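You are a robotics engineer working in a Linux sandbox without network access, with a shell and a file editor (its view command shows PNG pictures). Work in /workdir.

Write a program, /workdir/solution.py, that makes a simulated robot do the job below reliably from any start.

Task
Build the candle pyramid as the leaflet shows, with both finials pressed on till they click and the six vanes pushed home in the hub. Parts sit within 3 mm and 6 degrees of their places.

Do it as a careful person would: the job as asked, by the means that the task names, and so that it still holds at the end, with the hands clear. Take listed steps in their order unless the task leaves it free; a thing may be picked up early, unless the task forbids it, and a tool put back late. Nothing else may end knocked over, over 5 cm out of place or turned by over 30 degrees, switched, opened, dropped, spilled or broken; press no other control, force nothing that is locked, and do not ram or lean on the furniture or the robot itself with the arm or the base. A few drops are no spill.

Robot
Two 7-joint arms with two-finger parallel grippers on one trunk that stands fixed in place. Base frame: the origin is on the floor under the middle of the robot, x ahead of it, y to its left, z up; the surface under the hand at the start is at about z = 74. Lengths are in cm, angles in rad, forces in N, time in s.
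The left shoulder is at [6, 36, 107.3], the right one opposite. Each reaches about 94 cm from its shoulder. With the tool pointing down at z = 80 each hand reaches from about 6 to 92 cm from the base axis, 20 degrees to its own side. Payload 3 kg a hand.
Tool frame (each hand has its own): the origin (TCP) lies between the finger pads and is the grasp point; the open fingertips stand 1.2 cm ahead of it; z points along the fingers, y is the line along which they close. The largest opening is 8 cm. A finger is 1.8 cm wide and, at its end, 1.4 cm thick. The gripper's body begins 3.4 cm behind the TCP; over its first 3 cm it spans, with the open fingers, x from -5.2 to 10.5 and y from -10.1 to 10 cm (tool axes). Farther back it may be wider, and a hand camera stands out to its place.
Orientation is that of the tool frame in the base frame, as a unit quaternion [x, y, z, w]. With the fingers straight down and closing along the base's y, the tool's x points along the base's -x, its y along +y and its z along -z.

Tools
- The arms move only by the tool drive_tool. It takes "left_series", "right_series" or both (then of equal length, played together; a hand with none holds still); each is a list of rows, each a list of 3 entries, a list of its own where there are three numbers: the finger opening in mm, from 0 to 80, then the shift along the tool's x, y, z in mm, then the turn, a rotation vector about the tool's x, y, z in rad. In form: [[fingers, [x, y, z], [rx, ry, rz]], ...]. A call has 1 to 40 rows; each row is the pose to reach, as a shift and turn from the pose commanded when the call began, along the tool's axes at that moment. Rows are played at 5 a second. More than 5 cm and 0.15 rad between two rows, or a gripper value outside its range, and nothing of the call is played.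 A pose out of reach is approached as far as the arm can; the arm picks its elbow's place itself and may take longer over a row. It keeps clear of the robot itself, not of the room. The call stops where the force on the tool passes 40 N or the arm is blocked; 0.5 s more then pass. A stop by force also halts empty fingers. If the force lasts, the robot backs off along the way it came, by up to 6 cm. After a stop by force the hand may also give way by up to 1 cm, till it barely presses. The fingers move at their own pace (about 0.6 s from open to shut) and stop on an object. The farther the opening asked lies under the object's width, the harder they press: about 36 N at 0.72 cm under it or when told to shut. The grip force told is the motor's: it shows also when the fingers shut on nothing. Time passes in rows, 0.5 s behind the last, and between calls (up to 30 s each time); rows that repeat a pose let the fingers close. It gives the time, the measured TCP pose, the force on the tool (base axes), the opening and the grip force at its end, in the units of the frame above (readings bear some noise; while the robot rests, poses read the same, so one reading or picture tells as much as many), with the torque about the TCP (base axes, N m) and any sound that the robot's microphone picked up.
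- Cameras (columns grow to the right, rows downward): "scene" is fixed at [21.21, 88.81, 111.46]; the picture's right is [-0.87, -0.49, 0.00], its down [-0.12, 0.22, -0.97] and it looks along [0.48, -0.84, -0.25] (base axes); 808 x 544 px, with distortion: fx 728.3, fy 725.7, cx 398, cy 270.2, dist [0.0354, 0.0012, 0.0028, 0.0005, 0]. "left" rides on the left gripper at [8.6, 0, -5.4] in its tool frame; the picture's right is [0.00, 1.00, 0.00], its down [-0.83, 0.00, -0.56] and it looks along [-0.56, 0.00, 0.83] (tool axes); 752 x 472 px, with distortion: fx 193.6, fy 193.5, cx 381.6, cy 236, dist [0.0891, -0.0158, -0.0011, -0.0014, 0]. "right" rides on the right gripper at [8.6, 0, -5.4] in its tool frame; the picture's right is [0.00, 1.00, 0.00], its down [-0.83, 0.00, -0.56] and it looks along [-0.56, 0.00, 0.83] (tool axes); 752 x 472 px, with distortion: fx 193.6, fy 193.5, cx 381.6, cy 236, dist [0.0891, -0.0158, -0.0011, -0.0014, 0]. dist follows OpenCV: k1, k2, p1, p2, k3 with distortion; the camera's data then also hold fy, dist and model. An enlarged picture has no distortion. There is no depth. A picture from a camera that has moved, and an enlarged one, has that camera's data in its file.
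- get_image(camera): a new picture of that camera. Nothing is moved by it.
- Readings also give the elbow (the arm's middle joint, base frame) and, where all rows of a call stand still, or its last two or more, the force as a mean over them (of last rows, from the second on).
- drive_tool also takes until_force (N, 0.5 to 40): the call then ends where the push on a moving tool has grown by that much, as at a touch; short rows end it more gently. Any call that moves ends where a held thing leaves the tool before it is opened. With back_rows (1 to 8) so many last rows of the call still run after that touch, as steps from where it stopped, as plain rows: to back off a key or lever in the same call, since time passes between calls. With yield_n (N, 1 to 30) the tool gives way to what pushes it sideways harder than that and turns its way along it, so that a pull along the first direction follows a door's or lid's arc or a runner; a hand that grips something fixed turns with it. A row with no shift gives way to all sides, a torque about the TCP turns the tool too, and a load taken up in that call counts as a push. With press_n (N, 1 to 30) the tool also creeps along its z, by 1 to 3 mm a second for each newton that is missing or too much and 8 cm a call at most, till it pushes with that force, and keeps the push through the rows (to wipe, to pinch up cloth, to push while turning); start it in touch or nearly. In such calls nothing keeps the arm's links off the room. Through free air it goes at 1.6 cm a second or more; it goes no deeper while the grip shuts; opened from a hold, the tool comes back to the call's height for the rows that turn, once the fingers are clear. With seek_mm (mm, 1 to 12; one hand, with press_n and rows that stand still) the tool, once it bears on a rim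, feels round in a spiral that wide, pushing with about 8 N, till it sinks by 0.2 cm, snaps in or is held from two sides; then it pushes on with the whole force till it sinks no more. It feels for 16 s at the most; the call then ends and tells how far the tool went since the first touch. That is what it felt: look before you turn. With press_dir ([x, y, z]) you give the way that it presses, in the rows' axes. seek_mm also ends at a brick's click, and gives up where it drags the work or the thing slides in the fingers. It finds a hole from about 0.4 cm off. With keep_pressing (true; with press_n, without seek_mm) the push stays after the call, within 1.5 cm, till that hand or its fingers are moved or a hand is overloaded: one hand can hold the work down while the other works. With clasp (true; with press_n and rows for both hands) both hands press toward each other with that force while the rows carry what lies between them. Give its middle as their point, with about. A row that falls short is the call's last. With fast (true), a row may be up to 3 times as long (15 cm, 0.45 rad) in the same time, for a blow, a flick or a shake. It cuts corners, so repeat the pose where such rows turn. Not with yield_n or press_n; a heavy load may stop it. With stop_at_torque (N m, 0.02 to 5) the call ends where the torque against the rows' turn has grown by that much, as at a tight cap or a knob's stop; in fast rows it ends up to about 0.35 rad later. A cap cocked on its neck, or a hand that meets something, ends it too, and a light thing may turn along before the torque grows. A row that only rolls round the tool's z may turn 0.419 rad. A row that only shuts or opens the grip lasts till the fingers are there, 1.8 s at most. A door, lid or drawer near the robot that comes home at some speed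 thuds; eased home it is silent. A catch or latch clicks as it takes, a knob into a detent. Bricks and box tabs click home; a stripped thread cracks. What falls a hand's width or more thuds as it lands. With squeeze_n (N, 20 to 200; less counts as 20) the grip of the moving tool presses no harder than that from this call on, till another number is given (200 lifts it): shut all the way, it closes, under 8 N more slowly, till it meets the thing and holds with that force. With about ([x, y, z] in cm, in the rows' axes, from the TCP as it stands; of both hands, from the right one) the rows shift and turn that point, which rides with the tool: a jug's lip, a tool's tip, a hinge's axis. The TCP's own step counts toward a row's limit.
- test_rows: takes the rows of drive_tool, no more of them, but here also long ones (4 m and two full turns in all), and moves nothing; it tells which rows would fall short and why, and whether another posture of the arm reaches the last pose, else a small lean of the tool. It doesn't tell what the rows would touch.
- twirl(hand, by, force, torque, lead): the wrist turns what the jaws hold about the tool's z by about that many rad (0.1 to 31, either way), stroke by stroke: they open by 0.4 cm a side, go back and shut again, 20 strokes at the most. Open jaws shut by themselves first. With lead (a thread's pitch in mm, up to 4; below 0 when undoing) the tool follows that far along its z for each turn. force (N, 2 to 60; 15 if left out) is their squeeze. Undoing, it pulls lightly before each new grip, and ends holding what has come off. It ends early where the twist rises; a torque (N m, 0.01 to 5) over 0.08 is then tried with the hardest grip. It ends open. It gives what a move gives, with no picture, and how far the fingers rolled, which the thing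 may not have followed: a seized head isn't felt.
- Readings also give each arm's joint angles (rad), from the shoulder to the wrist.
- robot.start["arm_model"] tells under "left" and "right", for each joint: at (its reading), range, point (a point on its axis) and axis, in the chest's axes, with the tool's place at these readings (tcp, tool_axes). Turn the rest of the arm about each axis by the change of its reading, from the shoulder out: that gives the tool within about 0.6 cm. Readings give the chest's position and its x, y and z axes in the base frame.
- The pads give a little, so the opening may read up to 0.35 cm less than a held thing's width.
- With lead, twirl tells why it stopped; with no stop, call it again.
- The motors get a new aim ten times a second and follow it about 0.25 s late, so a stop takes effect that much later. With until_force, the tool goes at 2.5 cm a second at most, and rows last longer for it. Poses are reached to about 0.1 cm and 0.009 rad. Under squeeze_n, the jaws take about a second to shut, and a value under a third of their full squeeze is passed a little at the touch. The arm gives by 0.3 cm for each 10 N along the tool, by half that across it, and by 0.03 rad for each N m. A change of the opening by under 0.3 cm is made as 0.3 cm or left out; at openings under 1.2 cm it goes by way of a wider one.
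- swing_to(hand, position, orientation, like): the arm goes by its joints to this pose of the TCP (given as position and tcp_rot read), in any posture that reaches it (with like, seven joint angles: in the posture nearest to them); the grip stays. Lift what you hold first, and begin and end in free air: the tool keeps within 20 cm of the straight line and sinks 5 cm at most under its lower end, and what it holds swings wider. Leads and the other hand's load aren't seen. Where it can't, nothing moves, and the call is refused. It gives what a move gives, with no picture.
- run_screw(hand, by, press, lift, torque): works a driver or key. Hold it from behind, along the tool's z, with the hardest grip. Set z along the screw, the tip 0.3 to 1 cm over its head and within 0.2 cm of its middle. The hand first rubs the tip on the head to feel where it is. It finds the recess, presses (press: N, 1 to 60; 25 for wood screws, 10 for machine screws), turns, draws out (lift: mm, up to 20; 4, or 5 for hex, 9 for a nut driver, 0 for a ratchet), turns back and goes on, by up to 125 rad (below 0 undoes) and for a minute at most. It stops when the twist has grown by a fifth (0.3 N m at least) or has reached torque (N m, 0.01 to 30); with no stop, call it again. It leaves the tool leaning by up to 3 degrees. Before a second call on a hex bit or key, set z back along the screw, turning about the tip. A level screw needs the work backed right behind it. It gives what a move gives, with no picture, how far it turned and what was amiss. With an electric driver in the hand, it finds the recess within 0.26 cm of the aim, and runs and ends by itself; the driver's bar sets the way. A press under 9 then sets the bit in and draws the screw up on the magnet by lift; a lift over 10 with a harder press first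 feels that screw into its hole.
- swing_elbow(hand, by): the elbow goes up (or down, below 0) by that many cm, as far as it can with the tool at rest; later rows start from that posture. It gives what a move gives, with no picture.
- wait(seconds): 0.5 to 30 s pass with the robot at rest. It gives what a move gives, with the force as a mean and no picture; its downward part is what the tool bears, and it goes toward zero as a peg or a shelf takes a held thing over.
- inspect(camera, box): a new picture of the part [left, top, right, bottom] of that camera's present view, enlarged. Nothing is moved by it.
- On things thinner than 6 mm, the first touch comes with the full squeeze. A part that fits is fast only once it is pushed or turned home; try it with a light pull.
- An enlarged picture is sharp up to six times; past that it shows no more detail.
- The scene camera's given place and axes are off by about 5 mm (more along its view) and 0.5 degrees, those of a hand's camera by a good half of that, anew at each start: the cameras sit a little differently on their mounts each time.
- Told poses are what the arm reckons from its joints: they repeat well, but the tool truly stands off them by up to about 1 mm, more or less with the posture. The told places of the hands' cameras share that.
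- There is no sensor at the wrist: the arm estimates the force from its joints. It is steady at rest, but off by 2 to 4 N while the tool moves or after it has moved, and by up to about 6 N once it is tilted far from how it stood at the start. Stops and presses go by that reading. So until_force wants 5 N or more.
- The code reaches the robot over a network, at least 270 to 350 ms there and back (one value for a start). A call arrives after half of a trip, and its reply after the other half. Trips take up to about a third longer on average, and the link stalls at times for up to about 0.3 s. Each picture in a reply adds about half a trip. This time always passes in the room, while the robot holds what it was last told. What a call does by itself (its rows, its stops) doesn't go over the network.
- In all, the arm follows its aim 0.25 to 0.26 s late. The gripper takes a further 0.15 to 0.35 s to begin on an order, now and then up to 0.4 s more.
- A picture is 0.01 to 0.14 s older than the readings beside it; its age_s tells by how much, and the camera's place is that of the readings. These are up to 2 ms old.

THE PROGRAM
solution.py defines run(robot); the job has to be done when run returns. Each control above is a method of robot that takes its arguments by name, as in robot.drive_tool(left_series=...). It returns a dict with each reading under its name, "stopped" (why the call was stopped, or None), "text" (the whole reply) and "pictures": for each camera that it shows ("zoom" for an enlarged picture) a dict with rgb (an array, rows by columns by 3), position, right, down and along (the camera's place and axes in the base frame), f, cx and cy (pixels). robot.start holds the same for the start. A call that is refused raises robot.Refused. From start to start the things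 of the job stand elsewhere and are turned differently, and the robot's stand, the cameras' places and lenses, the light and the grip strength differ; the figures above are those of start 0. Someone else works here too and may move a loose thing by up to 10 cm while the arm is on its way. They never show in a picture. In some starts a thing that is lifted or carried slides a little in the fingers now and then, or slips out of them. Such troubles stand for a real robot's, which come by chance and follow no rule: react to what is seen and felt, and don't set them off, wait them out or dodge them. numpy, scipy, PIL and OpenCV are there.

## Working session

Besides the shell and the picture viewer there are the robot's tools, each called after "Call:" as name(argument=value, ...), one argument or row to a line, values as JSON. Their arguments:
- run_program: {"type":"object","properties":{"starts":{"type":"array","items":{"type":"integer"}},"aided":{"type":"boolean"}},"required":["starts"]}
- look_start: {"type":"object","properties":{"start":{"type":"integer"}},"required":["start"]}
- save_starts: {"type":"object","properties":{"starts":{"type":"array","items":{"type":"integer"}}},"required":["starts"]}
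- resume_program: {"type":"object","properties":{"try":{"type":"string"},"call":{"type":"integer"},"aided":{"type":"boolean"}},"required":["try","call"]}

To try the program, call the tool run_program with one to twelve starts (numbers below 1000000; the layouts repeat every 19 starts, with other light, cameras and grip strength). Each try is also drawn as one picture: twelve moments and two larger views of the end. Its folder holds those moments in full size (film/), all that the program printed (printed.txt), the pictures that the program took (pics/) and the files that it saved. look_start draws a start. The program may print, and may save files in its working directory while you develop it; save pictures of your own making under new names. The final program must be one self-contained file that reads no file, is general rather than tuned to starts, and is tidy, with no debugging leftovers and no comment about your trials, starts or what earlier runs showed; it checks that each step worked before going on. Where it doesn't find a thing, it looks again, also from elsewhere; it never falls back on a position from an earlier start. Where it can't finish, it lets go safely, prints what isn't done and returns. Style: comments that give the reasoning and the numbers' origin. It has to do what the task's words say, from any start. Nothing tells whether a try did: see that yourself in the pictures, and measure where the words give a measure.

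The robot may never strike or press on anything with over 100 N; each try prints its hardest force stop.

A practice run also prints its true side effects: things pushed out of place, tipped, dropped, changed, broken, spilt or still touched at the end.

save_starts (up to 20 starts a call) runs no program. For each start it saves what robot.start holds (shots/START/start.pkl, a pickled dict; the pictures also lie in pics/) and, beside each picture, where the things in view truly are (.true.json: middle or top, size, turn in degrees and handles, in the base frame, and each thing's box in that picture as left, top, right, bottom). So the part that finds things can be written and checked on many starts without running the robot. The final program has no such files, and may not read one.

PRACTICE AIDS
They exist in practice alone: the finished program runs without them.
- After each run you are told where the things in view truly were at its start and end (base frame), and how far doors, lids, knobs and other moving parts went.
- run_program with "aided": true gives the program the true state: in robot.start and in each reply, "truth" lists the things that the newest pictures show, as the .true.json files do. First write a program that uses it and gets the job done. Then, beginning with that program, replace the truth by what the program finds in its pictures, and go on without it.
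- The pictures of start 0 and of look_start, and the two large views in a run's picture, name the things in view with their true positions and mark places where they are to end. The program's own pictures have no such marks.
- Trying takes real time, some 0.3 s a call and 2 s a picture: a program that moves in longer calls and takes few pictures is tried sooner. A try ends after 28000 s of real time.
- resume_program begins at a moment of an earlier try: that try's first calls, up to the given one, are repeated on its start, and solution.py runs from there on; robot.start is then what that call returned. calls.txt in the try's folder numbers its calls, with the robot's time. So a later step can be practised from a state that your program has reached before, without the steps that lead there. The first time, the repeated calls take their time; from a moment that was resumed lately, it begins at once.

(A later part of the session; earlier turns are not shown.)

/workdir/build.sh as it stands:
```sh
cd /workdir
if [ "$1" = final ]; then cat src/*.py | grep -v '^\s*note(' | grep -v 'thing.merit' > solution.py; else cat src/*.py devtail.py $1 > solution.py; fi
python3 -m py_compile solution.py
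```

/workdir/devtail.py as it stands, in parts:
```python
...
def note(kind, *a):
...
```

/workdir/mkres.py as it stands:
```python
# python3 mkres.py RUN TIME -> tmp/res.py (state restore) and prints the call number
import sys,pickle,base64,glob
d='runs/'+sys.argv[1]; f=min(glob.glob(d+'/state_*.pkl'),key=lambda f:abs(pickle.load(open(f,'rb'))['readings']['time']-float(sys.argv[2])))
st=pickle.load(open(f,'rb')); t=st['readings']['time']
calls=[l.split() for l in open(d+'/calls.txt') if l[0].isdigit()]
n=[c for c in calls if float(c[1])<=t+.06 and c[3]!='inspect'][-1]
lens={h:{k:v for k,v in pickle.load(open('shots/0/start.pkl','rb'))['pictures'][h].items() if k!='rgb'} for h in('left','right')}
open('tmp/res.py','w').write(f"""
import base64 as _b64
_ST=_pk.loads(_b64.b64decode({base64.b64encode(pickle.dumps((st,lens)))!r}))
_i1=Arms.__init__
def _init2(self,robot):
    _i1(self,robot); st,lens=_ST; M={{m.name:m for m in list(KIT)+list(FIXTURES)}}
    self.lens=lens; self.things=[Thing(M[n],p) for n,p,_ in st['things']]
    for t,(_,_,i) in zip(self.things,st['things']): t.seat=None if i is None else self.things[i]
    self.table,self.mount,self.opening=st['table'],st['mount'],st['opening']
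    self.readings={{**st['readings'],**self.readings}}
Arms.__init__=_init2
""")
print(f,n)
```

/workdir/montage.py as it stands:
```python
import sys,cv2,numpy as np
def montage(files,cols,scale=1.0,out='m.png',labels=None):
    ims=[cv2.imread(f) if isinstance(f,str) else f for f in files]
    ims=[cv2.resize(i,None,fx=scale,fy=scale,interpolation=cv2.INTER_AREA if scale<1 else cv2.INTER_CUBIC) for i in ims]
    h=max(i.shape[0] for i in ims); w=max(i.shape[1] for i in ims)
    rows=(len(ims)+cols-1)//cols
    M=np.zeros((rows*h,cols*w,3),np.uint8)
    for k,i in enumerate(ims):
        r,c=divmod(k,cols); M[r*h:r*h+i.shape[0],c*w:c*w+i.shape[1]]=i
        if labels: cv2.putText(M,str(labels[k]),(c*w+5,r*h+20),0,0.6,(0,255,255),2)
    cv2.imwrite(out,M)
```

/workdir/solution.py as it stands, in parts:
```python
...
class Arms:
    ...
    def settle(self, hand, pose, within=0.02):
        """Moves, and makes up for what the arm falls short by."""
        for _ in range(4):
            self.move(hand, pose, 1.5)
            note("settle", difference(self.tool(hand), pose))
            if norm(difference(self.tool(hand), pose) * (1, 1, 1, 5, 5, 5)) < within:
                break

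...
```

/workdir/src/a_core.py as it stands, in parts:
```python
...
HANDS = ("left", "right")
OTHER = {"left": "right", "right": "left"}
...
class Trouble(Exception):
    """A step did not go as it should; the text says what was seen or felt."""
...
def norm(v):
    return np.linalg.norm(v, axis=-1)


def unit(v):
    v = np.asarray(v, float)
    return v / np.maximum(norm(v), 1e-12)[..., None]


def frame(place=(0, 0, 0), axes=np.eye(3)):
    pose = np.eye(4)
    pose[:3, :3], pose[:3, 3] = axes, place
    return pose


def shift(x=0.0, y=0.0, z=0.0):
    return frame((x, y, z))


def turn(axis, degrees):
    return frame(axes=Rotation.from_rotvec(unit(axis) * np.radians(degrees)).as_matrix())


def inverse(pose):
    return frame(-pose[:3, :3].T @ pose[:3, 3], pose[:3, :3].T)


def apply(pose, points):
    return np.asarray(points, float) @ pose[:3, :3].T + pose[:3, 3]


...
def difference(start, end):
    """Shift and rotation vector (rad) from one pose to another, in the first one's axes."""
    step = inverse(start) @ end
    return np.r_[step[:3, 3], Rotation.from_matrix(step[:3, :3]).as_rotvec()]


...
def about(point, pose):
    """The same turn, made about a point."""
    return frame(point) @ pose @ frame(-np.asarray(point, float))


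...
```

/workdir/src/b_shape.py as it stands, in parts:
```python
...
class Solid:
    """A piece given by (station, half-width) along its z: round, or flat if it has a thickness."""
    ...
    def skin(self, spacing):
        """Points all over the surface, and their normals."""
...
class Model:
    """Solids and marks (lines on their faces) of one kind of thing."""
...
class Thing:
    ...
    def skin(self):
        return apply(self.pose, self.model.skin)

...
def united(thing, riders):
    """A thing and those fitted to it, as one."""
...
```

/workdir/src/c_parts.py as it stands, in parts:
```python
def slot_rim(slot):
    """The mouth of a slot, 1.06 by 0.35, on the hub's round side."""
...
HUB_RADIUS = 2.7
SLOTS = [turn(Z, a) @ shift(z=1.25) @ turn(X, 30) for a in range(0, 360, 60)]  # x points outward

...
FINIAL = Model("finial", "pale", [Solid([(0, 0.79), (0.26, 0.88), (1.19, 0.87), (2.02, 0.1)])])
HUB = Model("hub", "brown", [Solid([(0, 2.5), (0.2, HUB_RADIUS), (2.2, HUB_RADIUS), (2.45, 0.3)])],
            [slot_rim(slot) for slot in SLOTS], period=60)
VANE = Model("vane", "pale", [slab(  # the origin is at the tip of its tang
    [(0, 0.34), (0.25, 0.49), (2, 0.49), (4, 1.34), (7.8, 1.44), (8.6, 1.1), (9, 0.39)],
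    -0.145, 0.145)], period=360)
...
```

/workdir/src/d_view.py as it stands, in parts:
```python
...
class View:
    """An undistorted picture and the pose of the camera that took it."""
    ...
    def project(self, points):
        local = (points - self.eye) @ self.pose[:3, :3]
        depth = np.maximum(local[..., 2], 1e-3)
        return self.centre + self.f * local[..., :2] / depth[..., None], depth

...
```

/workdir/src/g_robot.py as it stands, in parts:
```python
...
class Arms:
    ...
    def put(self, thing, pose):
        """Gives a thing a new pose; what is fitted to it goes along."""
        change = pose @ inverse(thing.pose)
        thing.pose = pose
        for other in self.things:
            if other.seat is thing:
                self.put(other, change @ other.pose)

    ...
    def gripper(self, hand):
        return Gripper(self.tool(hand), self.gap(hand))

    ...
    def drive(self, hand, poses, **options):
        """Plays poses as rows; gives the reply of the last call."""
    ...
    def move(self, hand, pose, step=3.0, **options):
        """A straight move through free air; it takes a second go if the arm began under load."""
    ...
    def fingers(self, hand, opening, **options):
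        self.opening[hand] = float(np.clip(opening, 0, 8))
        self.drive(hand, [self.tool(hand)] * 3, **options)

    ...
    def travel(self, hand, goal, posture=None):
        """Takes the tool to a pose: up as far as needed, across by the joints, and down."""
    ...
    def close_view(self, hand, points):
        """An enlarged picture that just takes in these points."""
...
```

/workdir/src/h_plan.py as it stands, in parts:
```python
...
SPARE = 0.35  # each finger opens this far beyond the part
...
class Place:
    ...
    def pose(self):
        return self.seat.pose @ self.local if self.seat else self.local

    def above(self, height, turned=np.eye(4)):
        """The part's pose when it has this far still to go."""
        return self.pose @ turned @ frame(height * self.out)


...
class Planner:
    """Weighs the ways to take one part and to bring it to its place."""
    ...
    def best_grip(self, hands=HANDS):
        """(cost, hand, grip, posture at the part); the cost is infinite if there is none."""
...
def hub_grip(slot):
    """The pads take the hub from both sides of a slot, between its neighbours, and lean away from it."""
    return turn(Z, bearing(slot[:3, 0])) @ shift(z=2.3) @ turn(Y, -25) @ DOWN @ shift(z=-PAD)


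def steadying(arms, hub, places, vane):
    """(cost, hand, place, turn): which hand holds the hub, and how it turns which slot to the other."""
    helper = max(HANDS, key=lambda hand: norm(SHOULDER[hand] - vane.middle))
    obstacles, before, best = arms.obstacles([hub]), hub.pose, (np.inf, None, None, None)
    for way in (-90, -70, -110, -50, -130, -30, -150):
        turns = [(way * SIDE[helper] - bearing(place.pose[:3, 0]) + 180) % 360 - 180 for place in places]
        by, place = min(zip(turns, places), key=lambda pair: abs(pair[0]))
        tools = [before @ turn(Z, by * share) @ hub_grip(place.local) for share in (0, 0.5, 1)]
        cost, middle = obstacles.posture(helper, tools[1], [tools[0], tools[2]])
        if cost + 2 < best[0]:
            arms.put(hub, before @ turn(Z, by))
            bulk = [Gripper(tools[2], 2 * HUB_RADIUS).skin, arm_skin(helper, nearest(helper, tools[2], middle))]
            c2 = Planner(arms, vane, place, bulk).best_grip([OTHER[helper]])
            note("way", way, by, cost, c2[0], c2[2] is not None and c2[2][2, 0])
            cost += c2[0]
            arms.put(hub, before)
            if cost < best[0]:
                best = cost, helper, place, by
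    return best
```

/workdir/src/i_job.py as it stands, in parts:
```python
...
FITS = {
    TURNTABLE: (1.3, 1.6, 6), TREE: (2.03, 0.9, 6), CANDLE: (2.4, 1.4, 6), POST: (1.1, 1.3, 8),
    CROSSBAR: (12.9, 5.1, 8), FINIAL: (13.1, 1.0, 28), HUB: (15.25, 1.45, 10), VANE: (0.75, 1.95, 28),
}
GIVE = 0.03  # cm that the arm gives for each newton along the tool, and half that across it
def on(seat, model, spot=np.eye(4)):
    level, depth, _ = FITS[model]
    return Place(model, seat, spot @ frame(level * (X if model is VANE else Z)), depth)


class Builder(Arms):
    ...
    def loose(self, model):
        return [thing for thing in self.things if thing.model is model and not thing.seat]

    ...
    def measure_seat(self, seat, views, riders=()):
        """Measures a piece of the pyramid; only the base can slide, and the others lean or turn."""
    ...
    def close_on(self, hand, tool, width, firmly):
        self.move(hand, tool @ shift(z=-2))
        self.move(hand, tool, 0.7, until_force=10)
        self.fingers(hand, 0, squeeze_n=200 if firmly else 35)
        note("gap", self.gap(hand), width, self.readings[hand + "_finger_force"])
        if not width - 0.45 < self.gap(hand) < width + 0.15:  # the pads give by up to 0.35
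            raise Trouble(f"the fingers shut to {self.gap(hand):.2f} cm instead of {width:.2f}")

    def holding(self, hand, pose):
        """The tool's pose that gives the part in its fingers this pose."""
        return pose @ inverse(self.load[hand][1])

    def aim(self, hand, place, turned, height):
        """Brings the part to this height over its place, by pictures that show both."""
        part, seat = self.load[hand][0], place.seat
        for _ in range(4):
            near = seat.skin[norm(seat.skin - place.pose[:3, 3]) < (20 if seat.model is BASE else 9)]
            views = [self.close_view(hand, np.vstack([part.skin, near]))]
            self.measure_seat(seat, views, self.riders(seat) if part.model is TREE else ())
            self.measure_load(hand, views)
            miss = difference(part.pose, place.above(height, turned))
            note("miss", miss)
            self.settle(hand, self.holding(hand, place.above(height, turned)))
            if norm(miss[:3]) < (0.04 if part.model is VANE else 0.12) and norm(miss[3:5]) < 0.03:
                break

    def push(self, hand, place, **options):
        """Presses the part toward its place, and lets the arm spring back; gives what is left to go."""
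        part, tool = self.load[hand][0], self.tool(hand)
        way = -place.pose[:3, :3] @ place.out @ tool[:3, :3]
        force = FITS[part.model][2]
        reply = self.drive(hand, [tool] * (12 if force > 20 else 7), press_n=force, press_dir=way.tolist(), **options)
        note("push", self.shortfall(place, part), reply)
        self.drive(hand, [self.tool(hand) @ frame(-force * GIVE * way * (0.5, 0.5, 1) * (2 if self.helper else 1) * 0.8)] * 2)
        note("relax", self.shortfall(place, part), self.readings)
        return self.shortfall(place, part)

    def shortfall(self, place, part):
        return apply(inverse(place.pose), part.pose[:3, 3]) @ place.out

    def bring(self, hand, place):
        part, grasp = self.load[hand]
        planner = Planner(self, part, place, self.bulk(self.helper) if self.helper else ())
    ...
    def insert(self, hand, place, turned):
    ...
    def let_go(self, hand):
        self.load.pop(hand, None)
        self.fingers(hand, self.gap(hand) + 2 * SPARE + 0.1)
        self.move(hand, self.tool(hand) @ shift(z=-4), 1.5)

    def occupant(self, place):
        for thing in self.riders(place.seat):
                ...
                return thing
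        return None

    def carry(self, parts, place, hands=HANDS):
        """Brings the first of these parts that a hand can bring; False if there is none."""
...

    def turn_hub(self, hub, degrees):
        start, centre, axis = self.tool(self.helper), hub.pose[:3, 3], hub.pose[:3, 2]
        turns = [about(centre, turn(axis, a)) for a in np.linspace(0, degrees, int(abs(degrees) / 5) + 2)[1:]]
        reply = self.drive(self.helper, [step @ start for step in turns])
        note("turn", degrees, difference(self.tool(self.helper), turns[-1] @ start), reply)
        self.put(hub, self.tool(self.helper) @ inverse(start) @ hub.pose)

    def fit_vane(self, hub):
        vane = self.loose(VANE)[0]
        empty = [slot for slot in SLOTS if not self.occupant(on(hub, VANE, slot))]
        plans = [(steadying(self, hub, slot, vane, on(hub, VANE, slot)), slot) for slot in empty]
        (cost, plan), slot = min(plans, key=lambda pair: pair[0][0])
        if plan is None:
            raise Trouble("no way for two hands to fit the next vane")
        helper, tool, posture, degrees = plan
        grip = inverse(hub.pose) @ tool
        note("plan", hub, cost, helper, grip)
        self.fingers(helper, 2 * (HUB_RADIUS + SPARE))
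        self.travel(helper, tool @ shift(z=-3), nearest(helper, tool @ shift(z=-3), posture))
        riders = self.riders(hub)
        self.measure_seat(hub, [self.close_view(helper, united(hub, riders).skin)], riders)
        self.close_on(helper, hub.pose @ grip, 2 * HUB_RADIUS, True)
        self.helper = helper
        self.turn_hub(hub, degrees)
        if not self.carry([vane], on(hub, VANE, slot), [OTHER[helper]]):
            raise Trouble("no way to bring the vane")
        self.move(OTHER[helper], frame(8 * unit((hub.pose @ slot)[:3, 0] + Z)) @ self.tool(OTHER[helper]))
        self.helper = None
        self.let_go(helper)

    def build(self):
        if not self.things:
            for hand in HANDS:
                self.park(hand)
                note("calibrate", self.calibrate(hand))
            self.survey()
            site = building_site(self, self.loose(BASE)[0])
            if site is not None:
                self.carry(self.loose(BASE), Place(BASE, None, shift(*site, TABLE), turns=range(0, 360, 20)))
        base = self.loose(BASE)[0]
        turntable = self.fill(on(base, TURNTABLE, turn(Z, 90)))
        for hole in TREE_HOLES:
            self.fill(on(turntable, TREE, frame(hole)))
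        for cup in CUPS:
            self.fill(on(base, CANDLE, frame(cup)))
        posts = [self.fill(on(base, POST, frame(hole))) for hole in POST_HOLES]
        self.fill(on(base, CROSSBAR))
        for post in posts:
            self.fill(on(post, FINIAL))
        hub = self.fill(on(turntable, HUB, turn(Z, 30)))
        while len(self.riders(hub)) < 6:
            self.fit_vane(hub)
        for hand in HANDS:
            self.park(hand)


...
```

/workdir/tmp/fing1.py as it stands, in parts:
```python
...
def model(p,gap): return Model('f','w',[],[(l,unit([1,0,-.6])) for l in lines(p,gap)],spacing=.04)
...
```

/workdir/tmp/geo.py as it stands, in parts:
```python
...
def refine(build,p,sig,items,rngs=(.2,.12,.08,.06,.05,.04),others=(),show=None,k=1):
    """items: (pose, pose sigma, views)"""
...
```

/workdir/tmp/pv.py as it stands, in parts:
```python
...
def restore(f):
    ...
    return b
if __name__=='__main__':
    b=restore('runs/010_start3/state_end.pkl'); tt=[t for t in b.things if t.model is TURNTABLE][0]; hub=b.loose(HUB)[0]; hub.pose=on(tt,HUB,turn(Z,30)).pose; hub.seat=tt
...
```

```bash
cd /workdir; export OMP_NUM_THREADS=1; python3 - <<'E'
import re
p='src/h_plan.py'; s=open(p).read()
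s=s.replace('''            c2 = Planner(arms, vane, place, bulk).best_grip([OTHER[helper]])
            note("way", way, by, cost, c2[0], c2[2] is not None and c2[2][2, 0])
            cost += c2[0]
''','''            cost += Planner(arms, vane, place, bulk).best_grip([OTHER[helper]])[0] + abs(by) / 100
''')
open(p,'w').write(s)
p='src/i_job.py'; s=open(p).read()
s=s.replace("self.settle(hand, self.holding(hand, place.above(height, turned)))","self.move(hand, self.holding(hand, place.above(height, turned)), 1.5)")
i=s.index('    def push(self'); j=s.index('    def shortfall')
s=s[:i]+'''    def push(self, hand, place, **options):
        """Presses the part toward its place, and lets the arm spring back; gives what is left to go."""
        part, tool, before = self.load[hand][0], self.tool(hand), self.force(hand)
        out, force = place.pose[:3, :3] @ place.out, FITS[part.model][2]
        reply = self.drive(hand, [tool] * (12 if force > 20 else 7), press_n=force,
                           press_dir=(-out @ tool[:3, :3]).tolist(), **options)
        note("push", self.shortfall(place, part), reply)
        for _ in range(3):
            left = self.force(hand) @ out
            if left < 6:
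                break
            self.drive(hand, [frame(left * GIVE * out) @ self.tool(hand)] * 2)
            note("relax", self.shortfall(place, part), self.readings)
        return self.shortfall(place, part)

'''+s[j:]
i=s.index('    def turn_hub(self'); j=s.index('    def build(')
s=s[:i]+'''    def turn_hub(self, hub, degrees):
        start, centre, axis = self.tool(self.helper), hub.pose[:3, 3], hub.pose[:3, 2]
        turns = [about(centre, turn(axis, a)) for a in np.linspace(0, degrees, int(abs(degrees) / 5) + 2)[1:]]
        reply = self.drive(self.helper, [step @ start for step in turns])
        note("turn", degrees, difference(self.tool(self.helper), turns[-1] @ start), reply)
        self.put(hub, self.tool(self.helper) @ inverse(start) @ hub.pose)

    def fit_vane(self, hub):
        vane = min(self.loose(VANE), key=lambda vane: norm(vane.middle - hub.middle))
        empty = [place for place in (on(hub, VANE, slot) for slot in SLOTS) if not self.occupant(place)]
        cost, helper, place, degrees = steadying(self, hub, empty, vane)
        if helper is None:
            raise Trouble("no way for two hands to fit the next vane")
        grip = hub_grip(place.local)
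        note("plan", hub, cost, helper, grip)
        self.fingers(helper, 2 * (HUB_RADIUS + SPARE))
        ready = hub.pose @ grip @ shift(z=-3)
        self.travel(helper, ready)
        riders = self.riders(hub)
        self.measure_seat(hub, [self.close_view(helper, united(hub, riders).skin)], riders)
        self.close_on(helper, hub.pose @ grip, 2 * HUB_RADIUS, True)
        self.helper = helper
        self.turn_hub(hub, degrees)
        self.measure_seat(hub, [self.close_view(helper, united(hub, riders).skin)], riders)
        if not self.carry([vane], place, [OTHER[helper]]):
            raise Trouble("no way to bring the vane")
        self.move(OTHER[helper], frame(6 * unit(place.pose[:3, 0] + Z)) @ self.tool(OTHER[helper]))
        self.helper = None
        self.let_go(helper)
        if len(riders) == 1:
            raise Trouble("test over")

'''+s[j:]
s=s.replace("[self.close_view(hand, np.vstack([part.skin, near]))]","[self.close_view(hand, np.vstack([part.skin[part.model.skin[:, 0] < 6], near]))]")
open(p,'w').write(s)
E
python3 mkres.py 011_start3 696; tail -3 runs/011_start3/calls.txt; bash build.sh tmp/res.py
```

```text
runs/011_start3/state_end.pkl ['454', '695.6', 's', 'drive_tool']
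453 694.2 s drive_tool
454 695.6 s drive_tool
455 695.9 s inspect
```

Call:
resume_program(
  try="011_start3",
  call=454,
)

```text
start 3: the program ran to its end; ended at 699 s after 1 calls; force stops 0; side effects: none; picture: runs/012_start3/film.png
truly, at the start (base frame, cm): candle pyramid base middle [51.7, -0.5, 75.9], turned -133.0 degrees; pyramid turntable middle [73.4, 8.0, 82.3], turned 54.0 degrees; little green tree middle [48.9, 37.9, 76.8], turned -50.0 degrees; little green tree middle [84.4, 12.5, 76.8], turned -140.0 degrees; little green tree middle [81.1, 38.1, 76.8], turned -103.0 degrees; red candle middle [56.4, 33.0, 77.7], turned -90.0 degrees; red candle middle [56.4, 28.0, 77.7], turned -90.0 degrees; red candle middle [56.4, 23.0, 77.7], turned -90.0 degrees; red candle middle [56.4, 18.0, 77.7], turned -90.0 degrees; pale pyramid post middle [73.5, 30.0, 82.5], turned -90.0 degrees; pale pyramid post middle [73.5, 35.0, 82.5], turned -90.0 degrees; pyramid crossbar middle [72.7, -29.5, 74.7], turned 169.0 degrees; fan hub middle [77.9, -17.7, 75.2], turned -70.0 degrees; fan vane middle [58.3, -18.0, 75.4], turned 0.0 degrees; fan vane middle [58.3, -23.0, 75.4], turned 0.0 degrees; fan vane middle [58.3, -28.0, 75.4], turned 0.0 degrees
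truly, at the end (base frame, cm): candle pyramid base middle [51.7, -0.5, 75.9], turned -133.0 degrees; pyramid turntable middle [51.7, -0.5, 83.6], turned -13.0 degrees; little green tree middle [50.9, -3.7, 80.2], turned 167.0 degrees; little green tree middle [54.9, 0.5, 80.2], turned 120.0 degrees; little green tree middle [49.3, 1.8, 80.2], turned 12.0 degrees; red candle middle [50.8, 6.9, 79.3], turned 53.0 degrees; red candle middle [59.1, -0.8, 79.3], turned 39.0 degrees; red candle middle [44.3, -0.1, 79.3], turned -90.0 degrees; red candle middle [52.6, -7.8, 79.3], turned -53.0 degrees; pale pyramid post middle [56.5, 4.7, 82.2], turned -3.0 degrees; pale pyramid post middle [46.9, -5.6, 82.2], turned 97.0 degrees; pyramid crossbar middle [51.7, -0.5, 87.6], turned -133.0 degrees; fan hub middle [51.7, -0.4, 91.8], turned -14.0 degrees; fan vane middle [58.3, -18.0, 75.4], turned 0.0 degrees; fan vane middle [58.3, -23.0, 75.4], turned 0.0 degrees; fan vane middle [58.3, -28.0, 75.4], turned 0.0 degrees
Not done: the left hand has no posture for [51.  1. 96.]
```

```bash
cd /workdir; export OMP_NUM_THREADS=1; cat runs/012_start3/dev.txt; sed -i 's/^        self.fingers(helper, 2 \* (HUB_RADIUS + SPARE))/        self.park(OTHER[helper])\n&/' src/i_job.py; bash build.sh tmp/res.py
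```

```text
696 plan hub [51.8 -0.4 91.8] 6.0 left [0.06 0.11 2.57] pitch -25
699 end 151.18 2.03
```

Call:
resume_program(
  try="011_start3",
  call=454,
)

```text
start 3: the program ran to its end; ended at 733 s after 22 calls; force stops 0; side effects: pyramid hub is still touched; pyramid vane is still touched; picture: runs/013_start3/film.png
truly, at the start (base frame, cm): candle pyramid base middle [51.7, -0.5, 75.9], turned -133.0 degrees; pyramid turntable middle [73.4, 8.0, 82.3], turned 54.0 degrees; little green tree middle [48.9, 37.9, 76.8], turned -50.0 degrees; little green tree middle [84.4, 12.5, 76.8], turned -140.0 degrees; little green tree middle [81.1, 38.1, 76.8], turned -103.0 degrees; red candle middle [56.4, 33.0, 77.7], turned -90.0 degrees; red candle middle [56.4, 28.0, 77.7], turned -90.0 degrees; red candle middle [56.4, 23.0, 77.7], turned -90.0 degrees; red candle middle [56.4, 18.0, 77.7], turned -90.0 degrees; pale pyramid post middle [73.5, 30.0, 82.5], turned -90.0 degrees; pale pyramid post middle [73.5, 35.0, 82.5], turned -90.0 degrees; pyramid crossbar middle [72.7, -29.5, 74.7], turned 169.0 degrees; fan hub middle [77.9, -17.7, 75.2], turned -70.0 degrees; fan vane middle [58.3, -18.0, 75.4], turned 0.0 degrees; fan vane middle [58.3, -23.0, 75.4], turned 0.0 degrees; fan vane middle [58.3, -28.0, 75.4], turned 0.0 degrees
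truly, at the end (base frame, cm): candle pyramid base middle [51.7, -0.5, 75.9], turned -133.0 degrees; pyramid turntable middle [51.7, -0.5, 83.6], turned -13.0 degrees; little green tree middle [50.9, -3.7, 80.2], turned 167.0 degrees; little green tree middle [54.9, 0.5, 80.2], turned 120.0 degrees; little green tree middle [49.3, 1.8, 80.2], turned 12.0 degrees; red candle middle [50.8, 6.9, 79.3], turned 53.0 degrees; red candle middle [59.1, -0.8, 79.3], turned 39.0 degrees; red candle middle [44.3, -0.1, 79.3], turned -90.0 degrees; red candle middle [52.6, -7.8, 79.3], turned -53.0 degrees; pale pyramid post middle [56.5, 4.7, 82.1], turned -3.0 degrees; pale pyramid post middle [46.9, -5.6, 82.1], turned 97.0 degrees; pyramid crossbar middle [51.7, -0.5, 87.6], turned -133.0 degrees; fan hub middle [51.7, -0.5, 91.8], turned -8.0 degrees; fan vane middle [54.3, -7.6, 91.8], turned -70.0 degrees; fan vane middle [58.3, -23.0, 75.4], turned 0.0 degrees; fan vane middle [58.3, -28.0, 75.4], turned 0.0 degrees
Not done: the hub is not where it was
```

```bash
cd /workdir; cut -c1-200 runs/013_start3/dev.txt; python3 -c "
from montage import montage; import glob
montage(sorted(glob.glob('runs/013_start3/o*.jpg')),2,0.85,'tmp/m.png')"
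```

```text
696 plan hub [51.8 -0.4 91.8] 6.0 left [0.06 0.11 2.57] pitch -25
705 drift [ 0.02 -0.06  0.  ] [ 0. -0. -0.]
705 seat #1 hub 0.79 [-0.03 -0.1  -0.  ] [-0.1 -0.1 -0.1]
710 gap 5.38 5.40 26.00
711 turn 5.34 [0. 0. 0.] [0. 0. 0.] None [0. 2. 1.] [-2.  2.  0.]
711 drift [ 0.02 -0.01  0.04] [0.2 0.  0.1]
711 seat #2 hub 0.72 [ 0.   -0.01  0.  ] [-0.2 -0.3 -0. ]
711 plan vane [ 58.3 -18.   75.3] 5.2 right [ 5.7  -0.    0.66] pitch -30
719 drift [ 0.07 -0.07 -0.11] [ 0.1 -0.1  0.1]
719 look #3 vane 0.99 [-0.05  0.04  0.04] [-0.4 -0.  -0. ]
724 gap 2.71 2.80 26.20
725 drift [ 0.01 -0.   -0.03] [-0.1 -0.  -0.1]
725 load #4 vane 0.98 [0.05 0.   0.08] [ 0.1 -0.1  0.1]
731 drift [-0.06 -0.05 -0.04] [-0.1 -0.2  0. ]
731 seat #5 hub 0.61 [0.07 0.09 0.06] [ 0.4  0.2 -0.3]
731 load #6 vane 0.97 [ 0.01 -0.   -0.  ] [-0.1 -0.   0. ]
731 miss [-1.78  0.06 -0.11] [ 0.1 -0.  -0.5]
733 drift [ 0.08 -0.07  0.02] [-0.1  0.2 -0. ]
733 seat #7 hub 0.48 [ 0.04 -0.05  0.  ] [0.4 0.  2.5]
733 end 82.14 4.24
```

View /workdir/tmp/m.png

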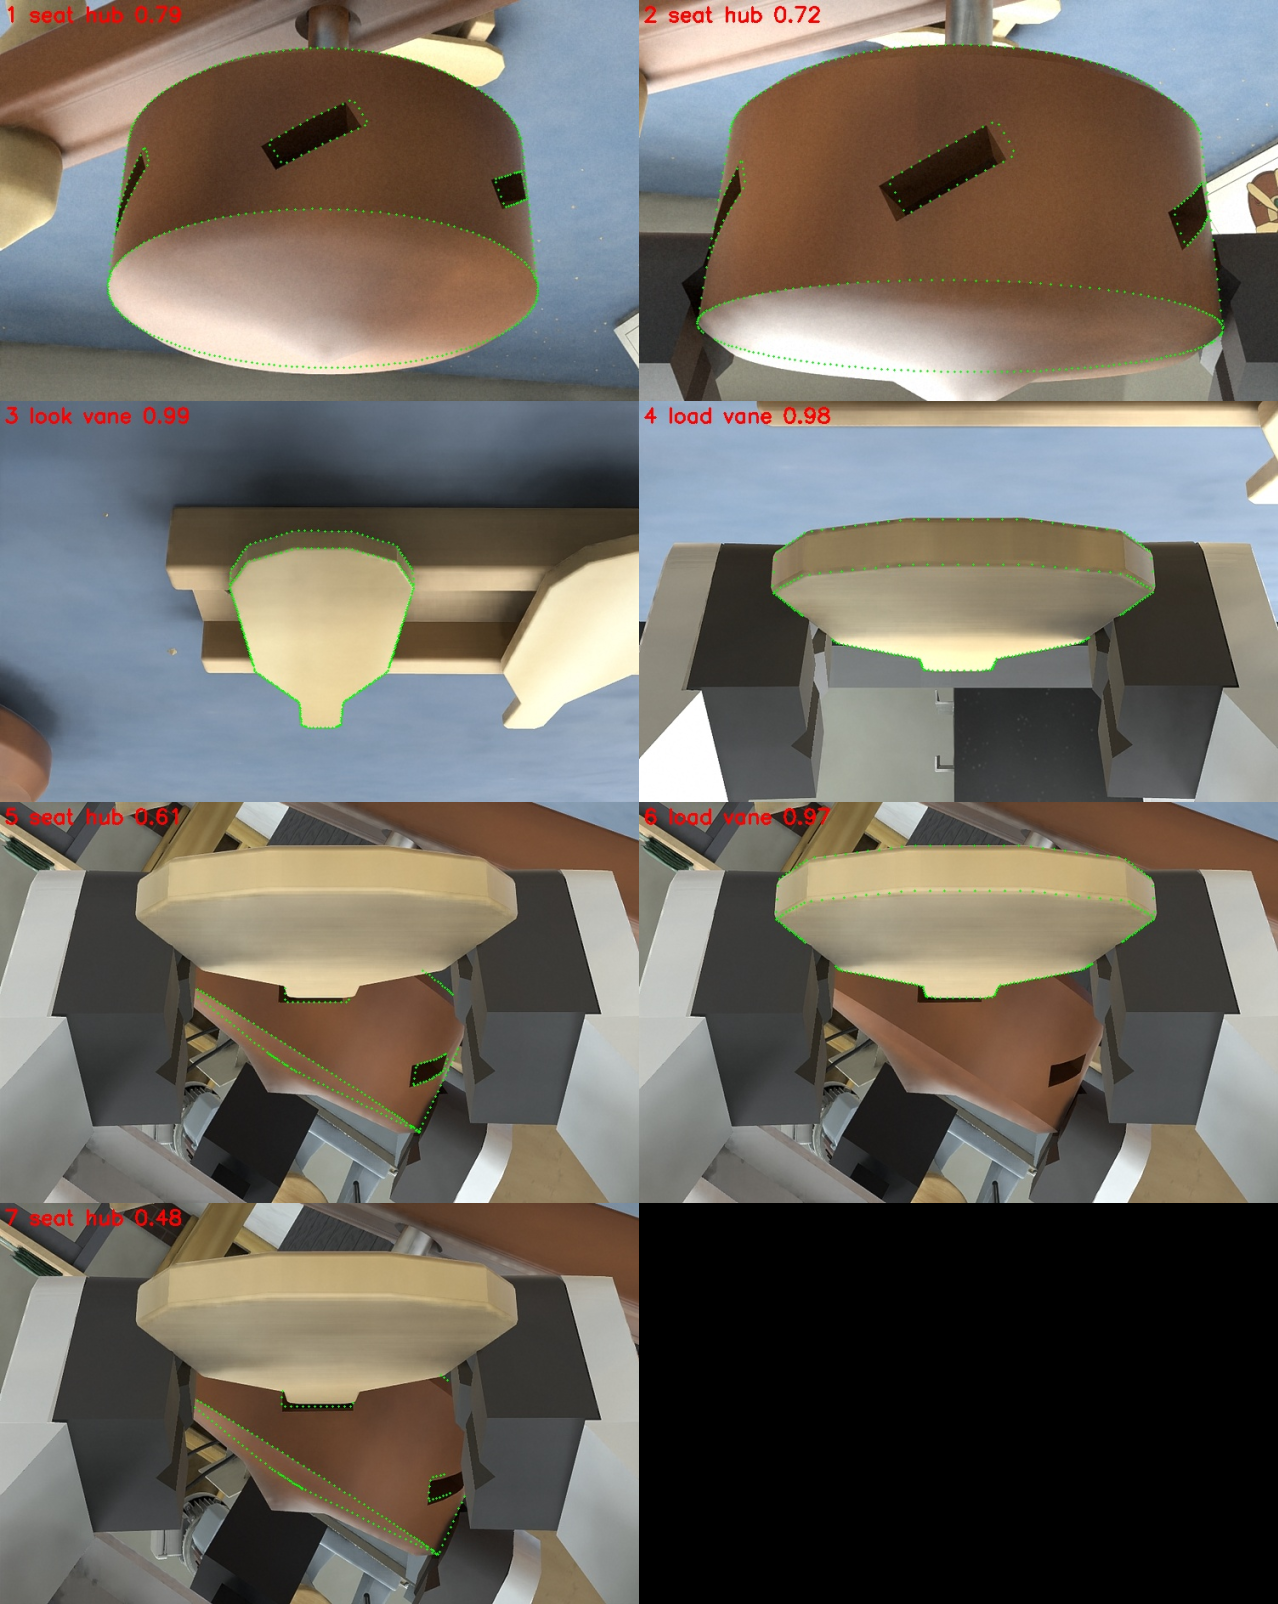

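```bash
cd /workdir; cat tmp/geo.py | head -60; cat dev.py
```

```text
import sys; sys.path.insert(0,'/workdir')
from dev import *
MT=pickle.load(open('tmp/fing2told.pkl','rb'))[1]
def mkview(x,s=3):
    T=x['told']@inverse(NOM); v=View(x['pic'],T@shift(z=.04)@MT[s,x['hand']]); v.blind=handmask(v,T,x['gap']); return v
SH=load_run('runs/009_start3'); VS=[mkview(x) for x in SH]
def segs(solids,marks):
    e=[s.edges()[:2] for s in solids]+[[l[:-1],l[1:]] for l,n in marks]
    return np.vstack([a for a,b in e]),np.vstack([b for a,b in e])
def refine(build,p,sig,items,rngs=(.2,.12,.08,.06,.05,.04),others=(),show=None,k=1):
    """items: (pose, pose sigma, views)"""
    n=len(p); p=np.array(p,float); nv=sum(len(i[2]) for i in items); x=np.r_[p,np.zeros(6*len(items)+3*nv)]; x0=x.copy()
    S=np.r_[np.broadcast_to(sig,n),np.concatenate([np.r_[i[1][:3],np.radians(i[1][3:])] for i in items]),[.03]*3*nv]+1e-5
    cache={}
    def SG(x):
        key=x[:n].tobytes()
        if key not in cache: cache[key]=segs(*build(x[:n]))
        return cache[key]
    for rng in rngs:
        cache.clear(); m=Model('m','m',*build(x[:n])); A,B=SG(x); D=B-A; bl=[]; j=0; ov=[]
        for i,(pose,_,views) in enumerate(items):
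            for v in views:
                a=n+6*i; b=n+6*len(items)+3*j; j+=1
                PO=lambda x,a=a,b=b,pose=pose: frame(x[b:b+3])@pose@motion(x[a:a+6])
                t=Thing(m,PO(x)); P,nn,uv,cl=v.match(t,rng,others); kk=cl>.4; P,nn,uv=P[kk],nn[kk],uv[kk]; ov.append((v,t))
                if len(P)<10: continue
                u=(((P[:,None]-A)*D).sum(2)/np.maximum((D*D).sum(1),1e-12)).clip(0,1); li=norm(A+u[...,None]*D-P[:,None]).argmin(1); u=u[np.arange(len(P)),li]
                def fn(x,v=v,PO=PO,li=li,u=u,nn=nn,uv=uv):
                    A,B=SG(x); px,d=v.project(apply(PO(x),A[li]+u[:,None]*(B-A)[li])); return ((px-uv)*nn).sum(1)*d/v.f
                bl.append((fn,list(range(n))+list(range(a,a+6))+list(range(b,b+3))))
        x,sd=irls(bl,x,x0,S,max(rng/4,.012),iters=3)
    print('res mm',[round(10*float(np.median(abs(f(x)))),2) for f,_ in bl]); print('p',x[:n].round(2).tolist()); 
    for i,it in enumerate(items): T=it[0]@motion(x[n+6*i:n+6*i+6]); print(' at',T[:3,3],round(bearing(T[:3,0]),1))
    if show: montage([overlay(v,[t],others,k=k,crop=15,found=False) for v,t in ov][:show[1]],show[2],1,show[0])
    return x[:n]
ONT=(.2,.2,.01,.1,.1,2)
import pickle, json, glob, os, time, sys
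os.chdir('/workdir')
for _f in sorted(glob.glob('/workdir/src/*.py')):
    exec(compile(open(_f).read(),_f,'exec'))
from montage import montage
np.set_printoptions(precision=3,suppress=True,linewidth=200)
def campose(p):
    u,_,vt=np.linalg.svd(np.c_[p['right'],p['down'],p['along']]); return frame(p['position'],u@vt)
NOM=frame((8.6,0,-5.4),np.c_[Y,unit([-.8275,0,-.5615]),unit([-.5615,0,.8275])])
def load_run(d):
    L=pickle.load(open(d+'/log.pkl','rb')); files=sorted(glob.glob(d+'/pics/*_zoom.png')); out=[]; st={}
    for n,k,r in L:
        st.update(r)
        if n=='inspect':
            f=files[len(out)]; p=dict(r['pictures']['zoom']); p['rgb']=cv2.imread(f)[...,::-1].copy(); h=k['camera']
            o=dict(file=f,pic=p,hand=h,told=campose(p),truth=st.get('truth'))
            for g in HANDS:
                if g+'_position' in st: o[g]=frame(st[g+'_position'],Rotation.from_quat(st[g+'_tcp_rot']).as_matrix()); o[g+'gap']=st[g+'_finger_gap']; o[g+'q']=np.array(st[g+'_joint angles'])
            if h in o: o['tool']=o[h]; o['gap']=o[h+'gap']
            out.append(o)
    return out
def handmask(v,tool,gap):
    m=np.zeros(v.blind.shape,np.uint8)
    for s in (1,-1):
        g=gap/2
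        for pts in ([(x,s*y,z) for x in(-1,1) for y in (g-.05,g+1.55) for z in (-.6,1.3)],[(x,s*y,z) for x in(-1.15,1.15) for y,z in ((g+.8,-.5),(g+1.6,-.5),(g+2.8,-2.3),(g+2.8,-3.5),(g+.9,-3.5))],[(x,s*y,z) for x in(-1.95,1.95) for y in (0,10) for z in (-3.3,-6)]):
            cv2.fillConvexPoly(m,cv2.convexHull(v.project(apply(tool,pts))[0].clip(-2e4,2e4).astype(np.int32)),1)
    return m>0
def overlay(v,things,others=(),k=1,crop=None,found=True,reach=0.1):
    im=cv2.resize(v.rgb[...,::-1],None,fx=k,fy=k,interpolation=cv2.INTER_CUBIC); allp=[]
    for t in things:
        P,n,uv,c=v.match(t,reach,others); px=v.project(apply(t.pose,P))[0]; allp.append(px)
        for pts,col in (((uv[c>.2],(0,0,255)),) if found else ())+((px,(0,255,0)),):
            q=np.round((pts+.5)*k-.5).astype(int); ok=(q>=0).all(1)&(q[:,0]<im.shape[1])&(q[:,1]<im.shape[0]); im[q[ok,1],q[ok,0]]=col
    if crop and len(np.vstack(allp)):
        a=np.vstack(allp)*k; lo=(a.min(0)-crop).clip(0).astype(int); hi=(a.max(0)+crop).astype(int); im=im[lo[1]:hi[1],lo[0]:hi[0]]
    return im
def irls(blocks,x,x0,sig,scale,iters=4,grain=None):
    """blocks: list of (fn(x)->res, indices it depends on)"""
    x=x.copy(); sig=np.asarray(sig,float)
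    for _ in range(iters):
        H=np.diag(1/sig**2); g=(x-x0)/sig**2
        for fn,idx in blocks:
            r=fn(x)
            if not len(r): continue
            J=np.zeros((len(r),len(idx)))
            for k,i in enumerate(idx):
                y=x.copy(); y[i]+=1e-5; J[:,k]=(fn(y)-r)/1e-5
            w=1/(1+(r/scale)**2)**2/scale**2*min(1,60/len(r))
            H[np.ix_(idx,idx)]+=J.T@(w[:,None]*J); g[idx]+=J.T@(w*r)
        x-=np.linalg.solve(H,g)
    return x,np.sqrt(np.diag(np.linalg.inv(H)))
```

```bash
cd /workdir; export OMP_NUM_THREADS=1; cat > tmp/hubfit.py <<'E'
import sys; sys.path.insert(0,'/workdir/tmp')
from pv import *
src=open('tmp/geo.py').read(); exec(src[src.index('def segs'):])
def shot(f):
    d=pickle.load(open(f,'rb')); b=restore(f); v=d['views'][0]
    V=View(dict(rgb=cv2.imdecode(v['jpg'],1),f=v['f'],cx=v['cx'],cy=v['cy']),v['pose']); return d,b,V
def blind(b,V,skip):
    for h in HANDS:
        g=b.gripper(h)
        if norm(g.pose[:3,3]-V.eye)>25: continue
        m=np.zeros(V.blind.shape,np.uint8)
        for c,hf in zip(g.centres[:6],g.halves[:6]+.05):
            cv2.fillConvexPoly(m,cv2.convexHull(V.project(apply(g.pose,c+hf*np.array(list(itertools.product((1,-1),repeat=3)))))[0].clip(-2e4,2e4).astype(np.int32)),1)
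        V.blind|=m>0
    for t,_ in b.load.values():
        if t.model is not HUB:
            m=np.zeros(V.blind.shape,np.uint8); cv2.fillConvexPoly(m,cv2.convexHull(V.project(t.skin[t.model.skin[:,0]>2])[0].astype(np.int32)),1); cv2.fillConvexPoly(m,cv2.convexHull(V.project(t.skin[t.model.skin[:,0]<2.2])[0].astype(np.int32)),1); V.blind|=cv2.dilate(m,np.ones((5,5)))>0
def build(p):
    r0,z0,R,z1,rc,zc,zt,zs,w,h,roll=p; marks=[]
    for a in range(0,360,60):
        slot=turn(Z,a)@shift(z=zs)@turn(X,roll*30)
        rim=apply(slot,[(0,w*u,h*v) for u,v in ((1,1),(0,1),(-1,1),(-1,-1),(0,-1),(1,-1),(1,1))]); o=slot[:3,0]; rim+=o*np.sqrt(R**2-norm(rim[:,:2])**2)[:,None]; marks.append((rim,o))
    return [Solid([(0,r0),(z0,R),(z1,R),(zc,rc),(zt,0.02)])],marks
if __name__=='__main__':
  items=[]
  for f,y in (('013_start3/o001',2.5),('013_start3/o002',2.5),('013_start3/o005',2.5),('013_start3/o007',0),('011_start3/o019',0),('011_start3/o020',0),('011_start3/o025',0)):
    d,b,V=shot('runs/'+f+'.pkl'); blind(b,V,None); items.append((d['seen']@turn(Z,y),(.1,.1,.03,.3,.3,3),[V]))
  p=refine(build,[2.5,.2,2.7,2.2,.5,2.7,3.0,1.25,.53,.175,1],[.1,.1,.03,.1,.3,.2,.2,.1,.05,.05,.05],items,rngs=(.25,.2,.12,.08,.06,.05,.04),show=('tmp/m.png',7,3))
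E
python3 tmp/hubfit.py
```

```text
res mm [0.01, 0.02, 0.01, 0.01, 0.02, 0.01, 0.02]
p [2.5, 0.19, 2.7, 2.2, 0.7, 2.65, 2.99, 1.3, 0.53, 0.18, 1.01]
 at [51.72  -0.475 90.561] 46.3
 at [51.724 -0.487 90.564] 51.7
 at [51.792 -0.397 90.628] 51.6
 at [51.806 -0.395 90.62 ] 51.6
 at [ 77.909 -17.615  73.999] -10.2
 at [ 77.948 -17.686  76.45 ] -10.2
 at [51.749 -0.374 90.564] 46.2
```

View /workdir/tmp/m.png

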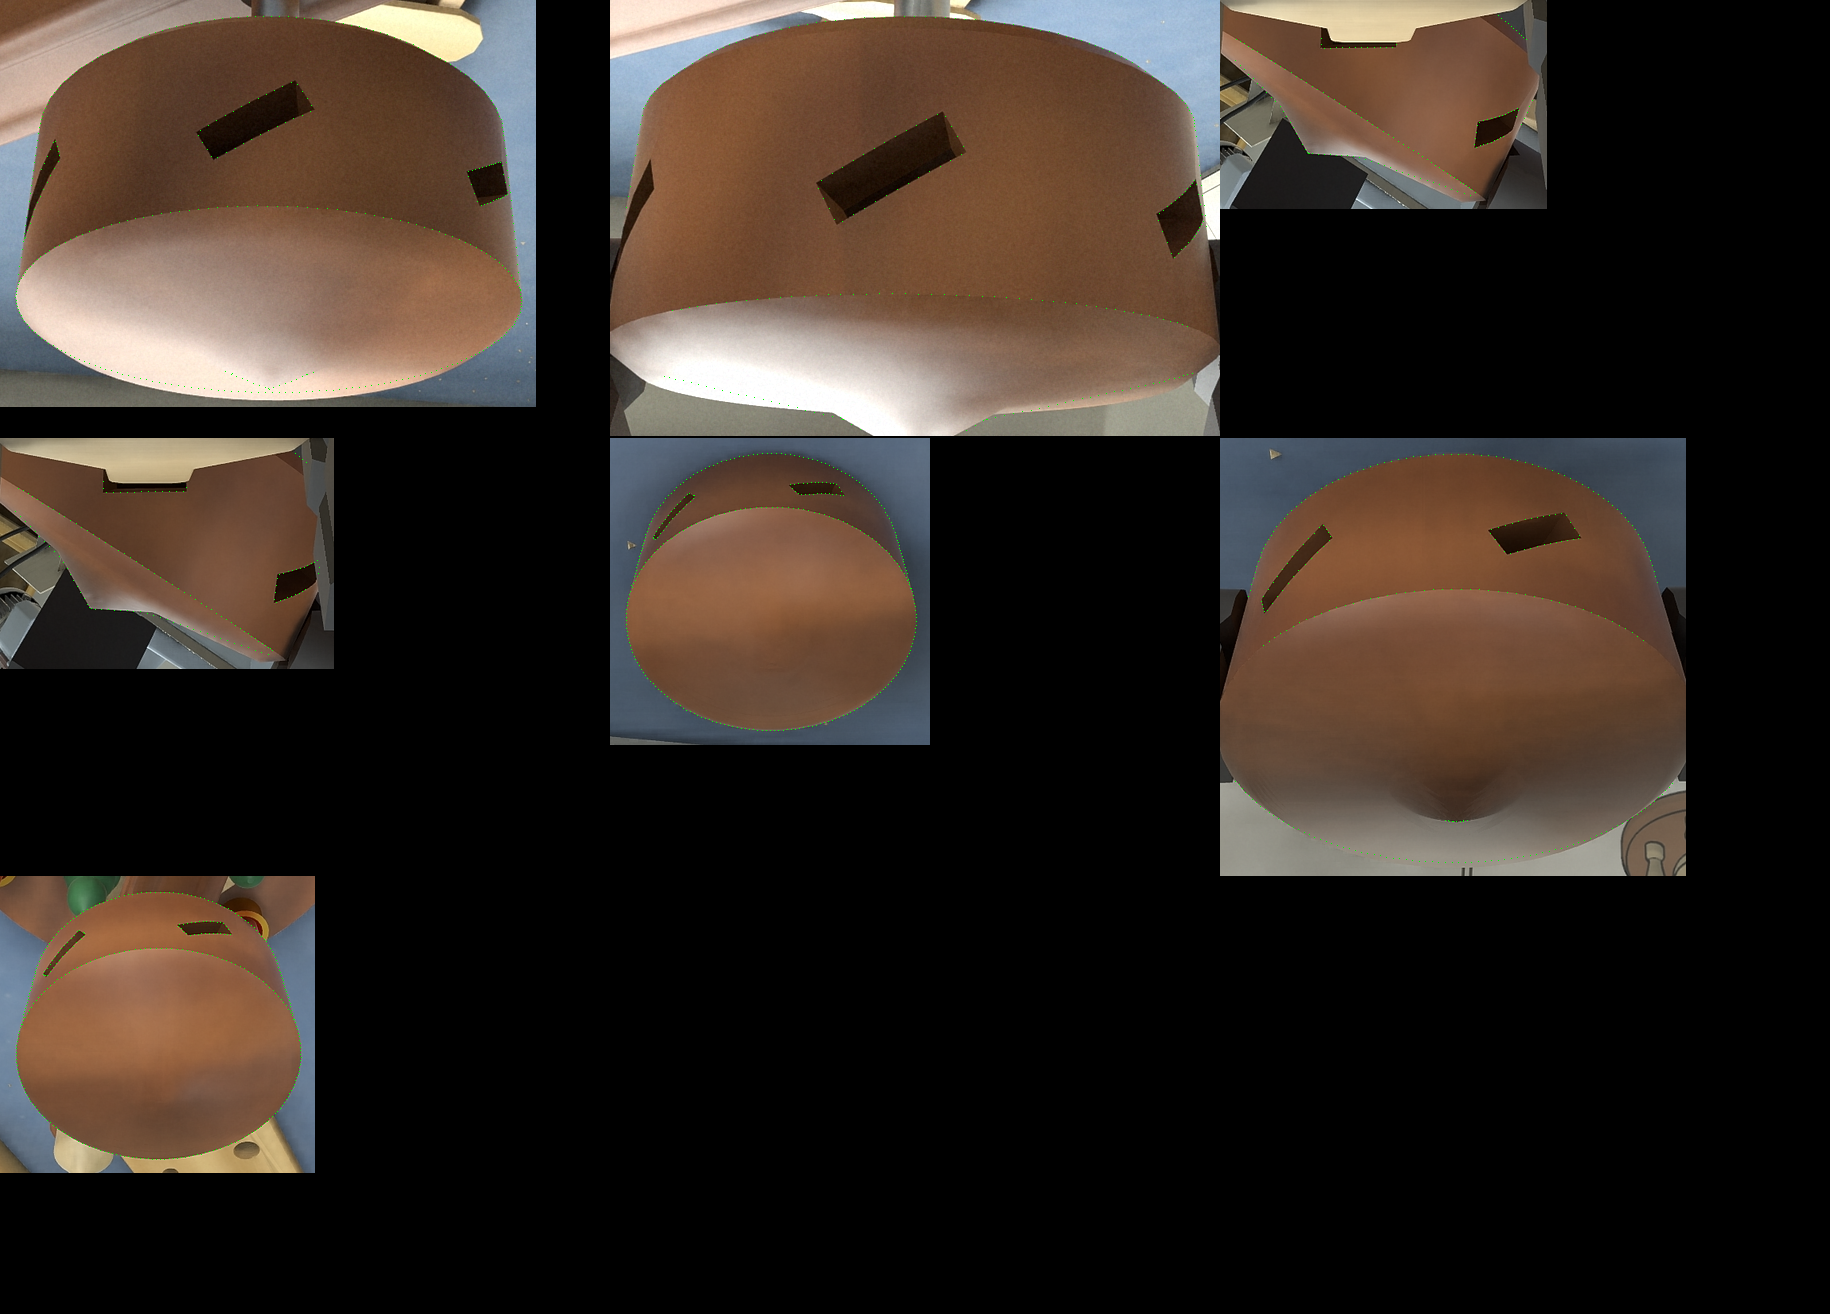

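```bash
cd /workdir; export OMP_NUM_THREADS=1; sed -i 's/r0,z0,R,z1,rc,zc,zt,zs,w,h,roll=p/r0,z0,R,z1,rc,zc,zt,zs,w,h,roll,r2,z2=p/; s/(z1,R),(zc,rc)/(z1,R),(z2,r2),(zc,rc)/; s/\[2.5,.2,2.7,2.2,.5,2.7,3.0,1.25,.53,.175,1\],\[.1,.1,.03,.1,.3,.2,.2,.1,.05,.05,.05\]/[2.5,.2,2.7,2.2,.7,2.65,3.0,1.3,.53,.175,1,2.1,2.45],[.1,.1,.03,.1,.3,.2,.2,.1,.05,.05,.05,.3,.1]/; s/,show=.*)$/)/' tmp/hubfit.py; python3 tmp/hubfit.py | head -2
```

```text
res mm [0.01, 0.01, 0.01, 0.01, 0.02, 0.01, 0.02]
p [2.5, 0.2, 2.7, 2.2, 0.8, 2.6, 2.99, 1.3, 0.53, 0.18, 1.01, 2.4, 2.4]
```

```bash
cd /workdir; export OMP_NUM_THREADS=1; python3 - <<'E'
p='src/c_parts.py'; s=open(p).read()
s=s.replace("shift(z=1.25) @ turn(X, 30)","shift(z=1.3) @ turn(X, 30)").replace('''HUB = Model("hub", "brown", [Solid([(0, 2.5), (0.2, HUB_RADIUS), (2.2, HUB_RADIUS), (2.45, 0.3)])],
            [slot_rim(slot) for slot in SLOTS], period=60)''','''HUB = Model(
    "hub", "brown",
    [Solid([(0, 2.5), (0.2, HUB_RADIUS), (2.2, HUB_RADIUS), (2.4, 2.4), (2.6, 0.8), (3, 0.02)])],
    [slot_rim(slot) for slot in SLOTS], period=60)''')
open(p,'w').write(s)
p='src/i_job.py'; s=open(p).read()
s=s.replace('''            self.move(hand, self.holding(hand, place.above(height, turned)), 1.5)
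            if norm(miss[:3]) < (0.04 if part.model is VANE else 0.12) and norm(miss[3:5]) < 0.03:
                break
''','''            aside = miss[:3] - (miss[:3] @ place.out) * place.out
            if norm(aside) < (0.025 if part.model is VANE else 0.07) and norm(miss[:3]) < 0.3 and norm(miss[3:]) < 0.03:
                break
            self.move(hand, self.holding(hand, place.above(height, turned)), 1.5)
''').replace('''        for _ in range(4):
            near = seat''','''        for _ in range(7):
            near = seat''')
open(p,'w').write(s)
p='src/h_plan.py'; s=open(p).read()
s=s.replace("shift(z=2.3) @ turn(Y, -25)","shift(z=2.35) @ turn(Y, -25)")
open(p,'w').write(s)
E
bash build.sh tmp/res.py
```

```text
(no output)
```

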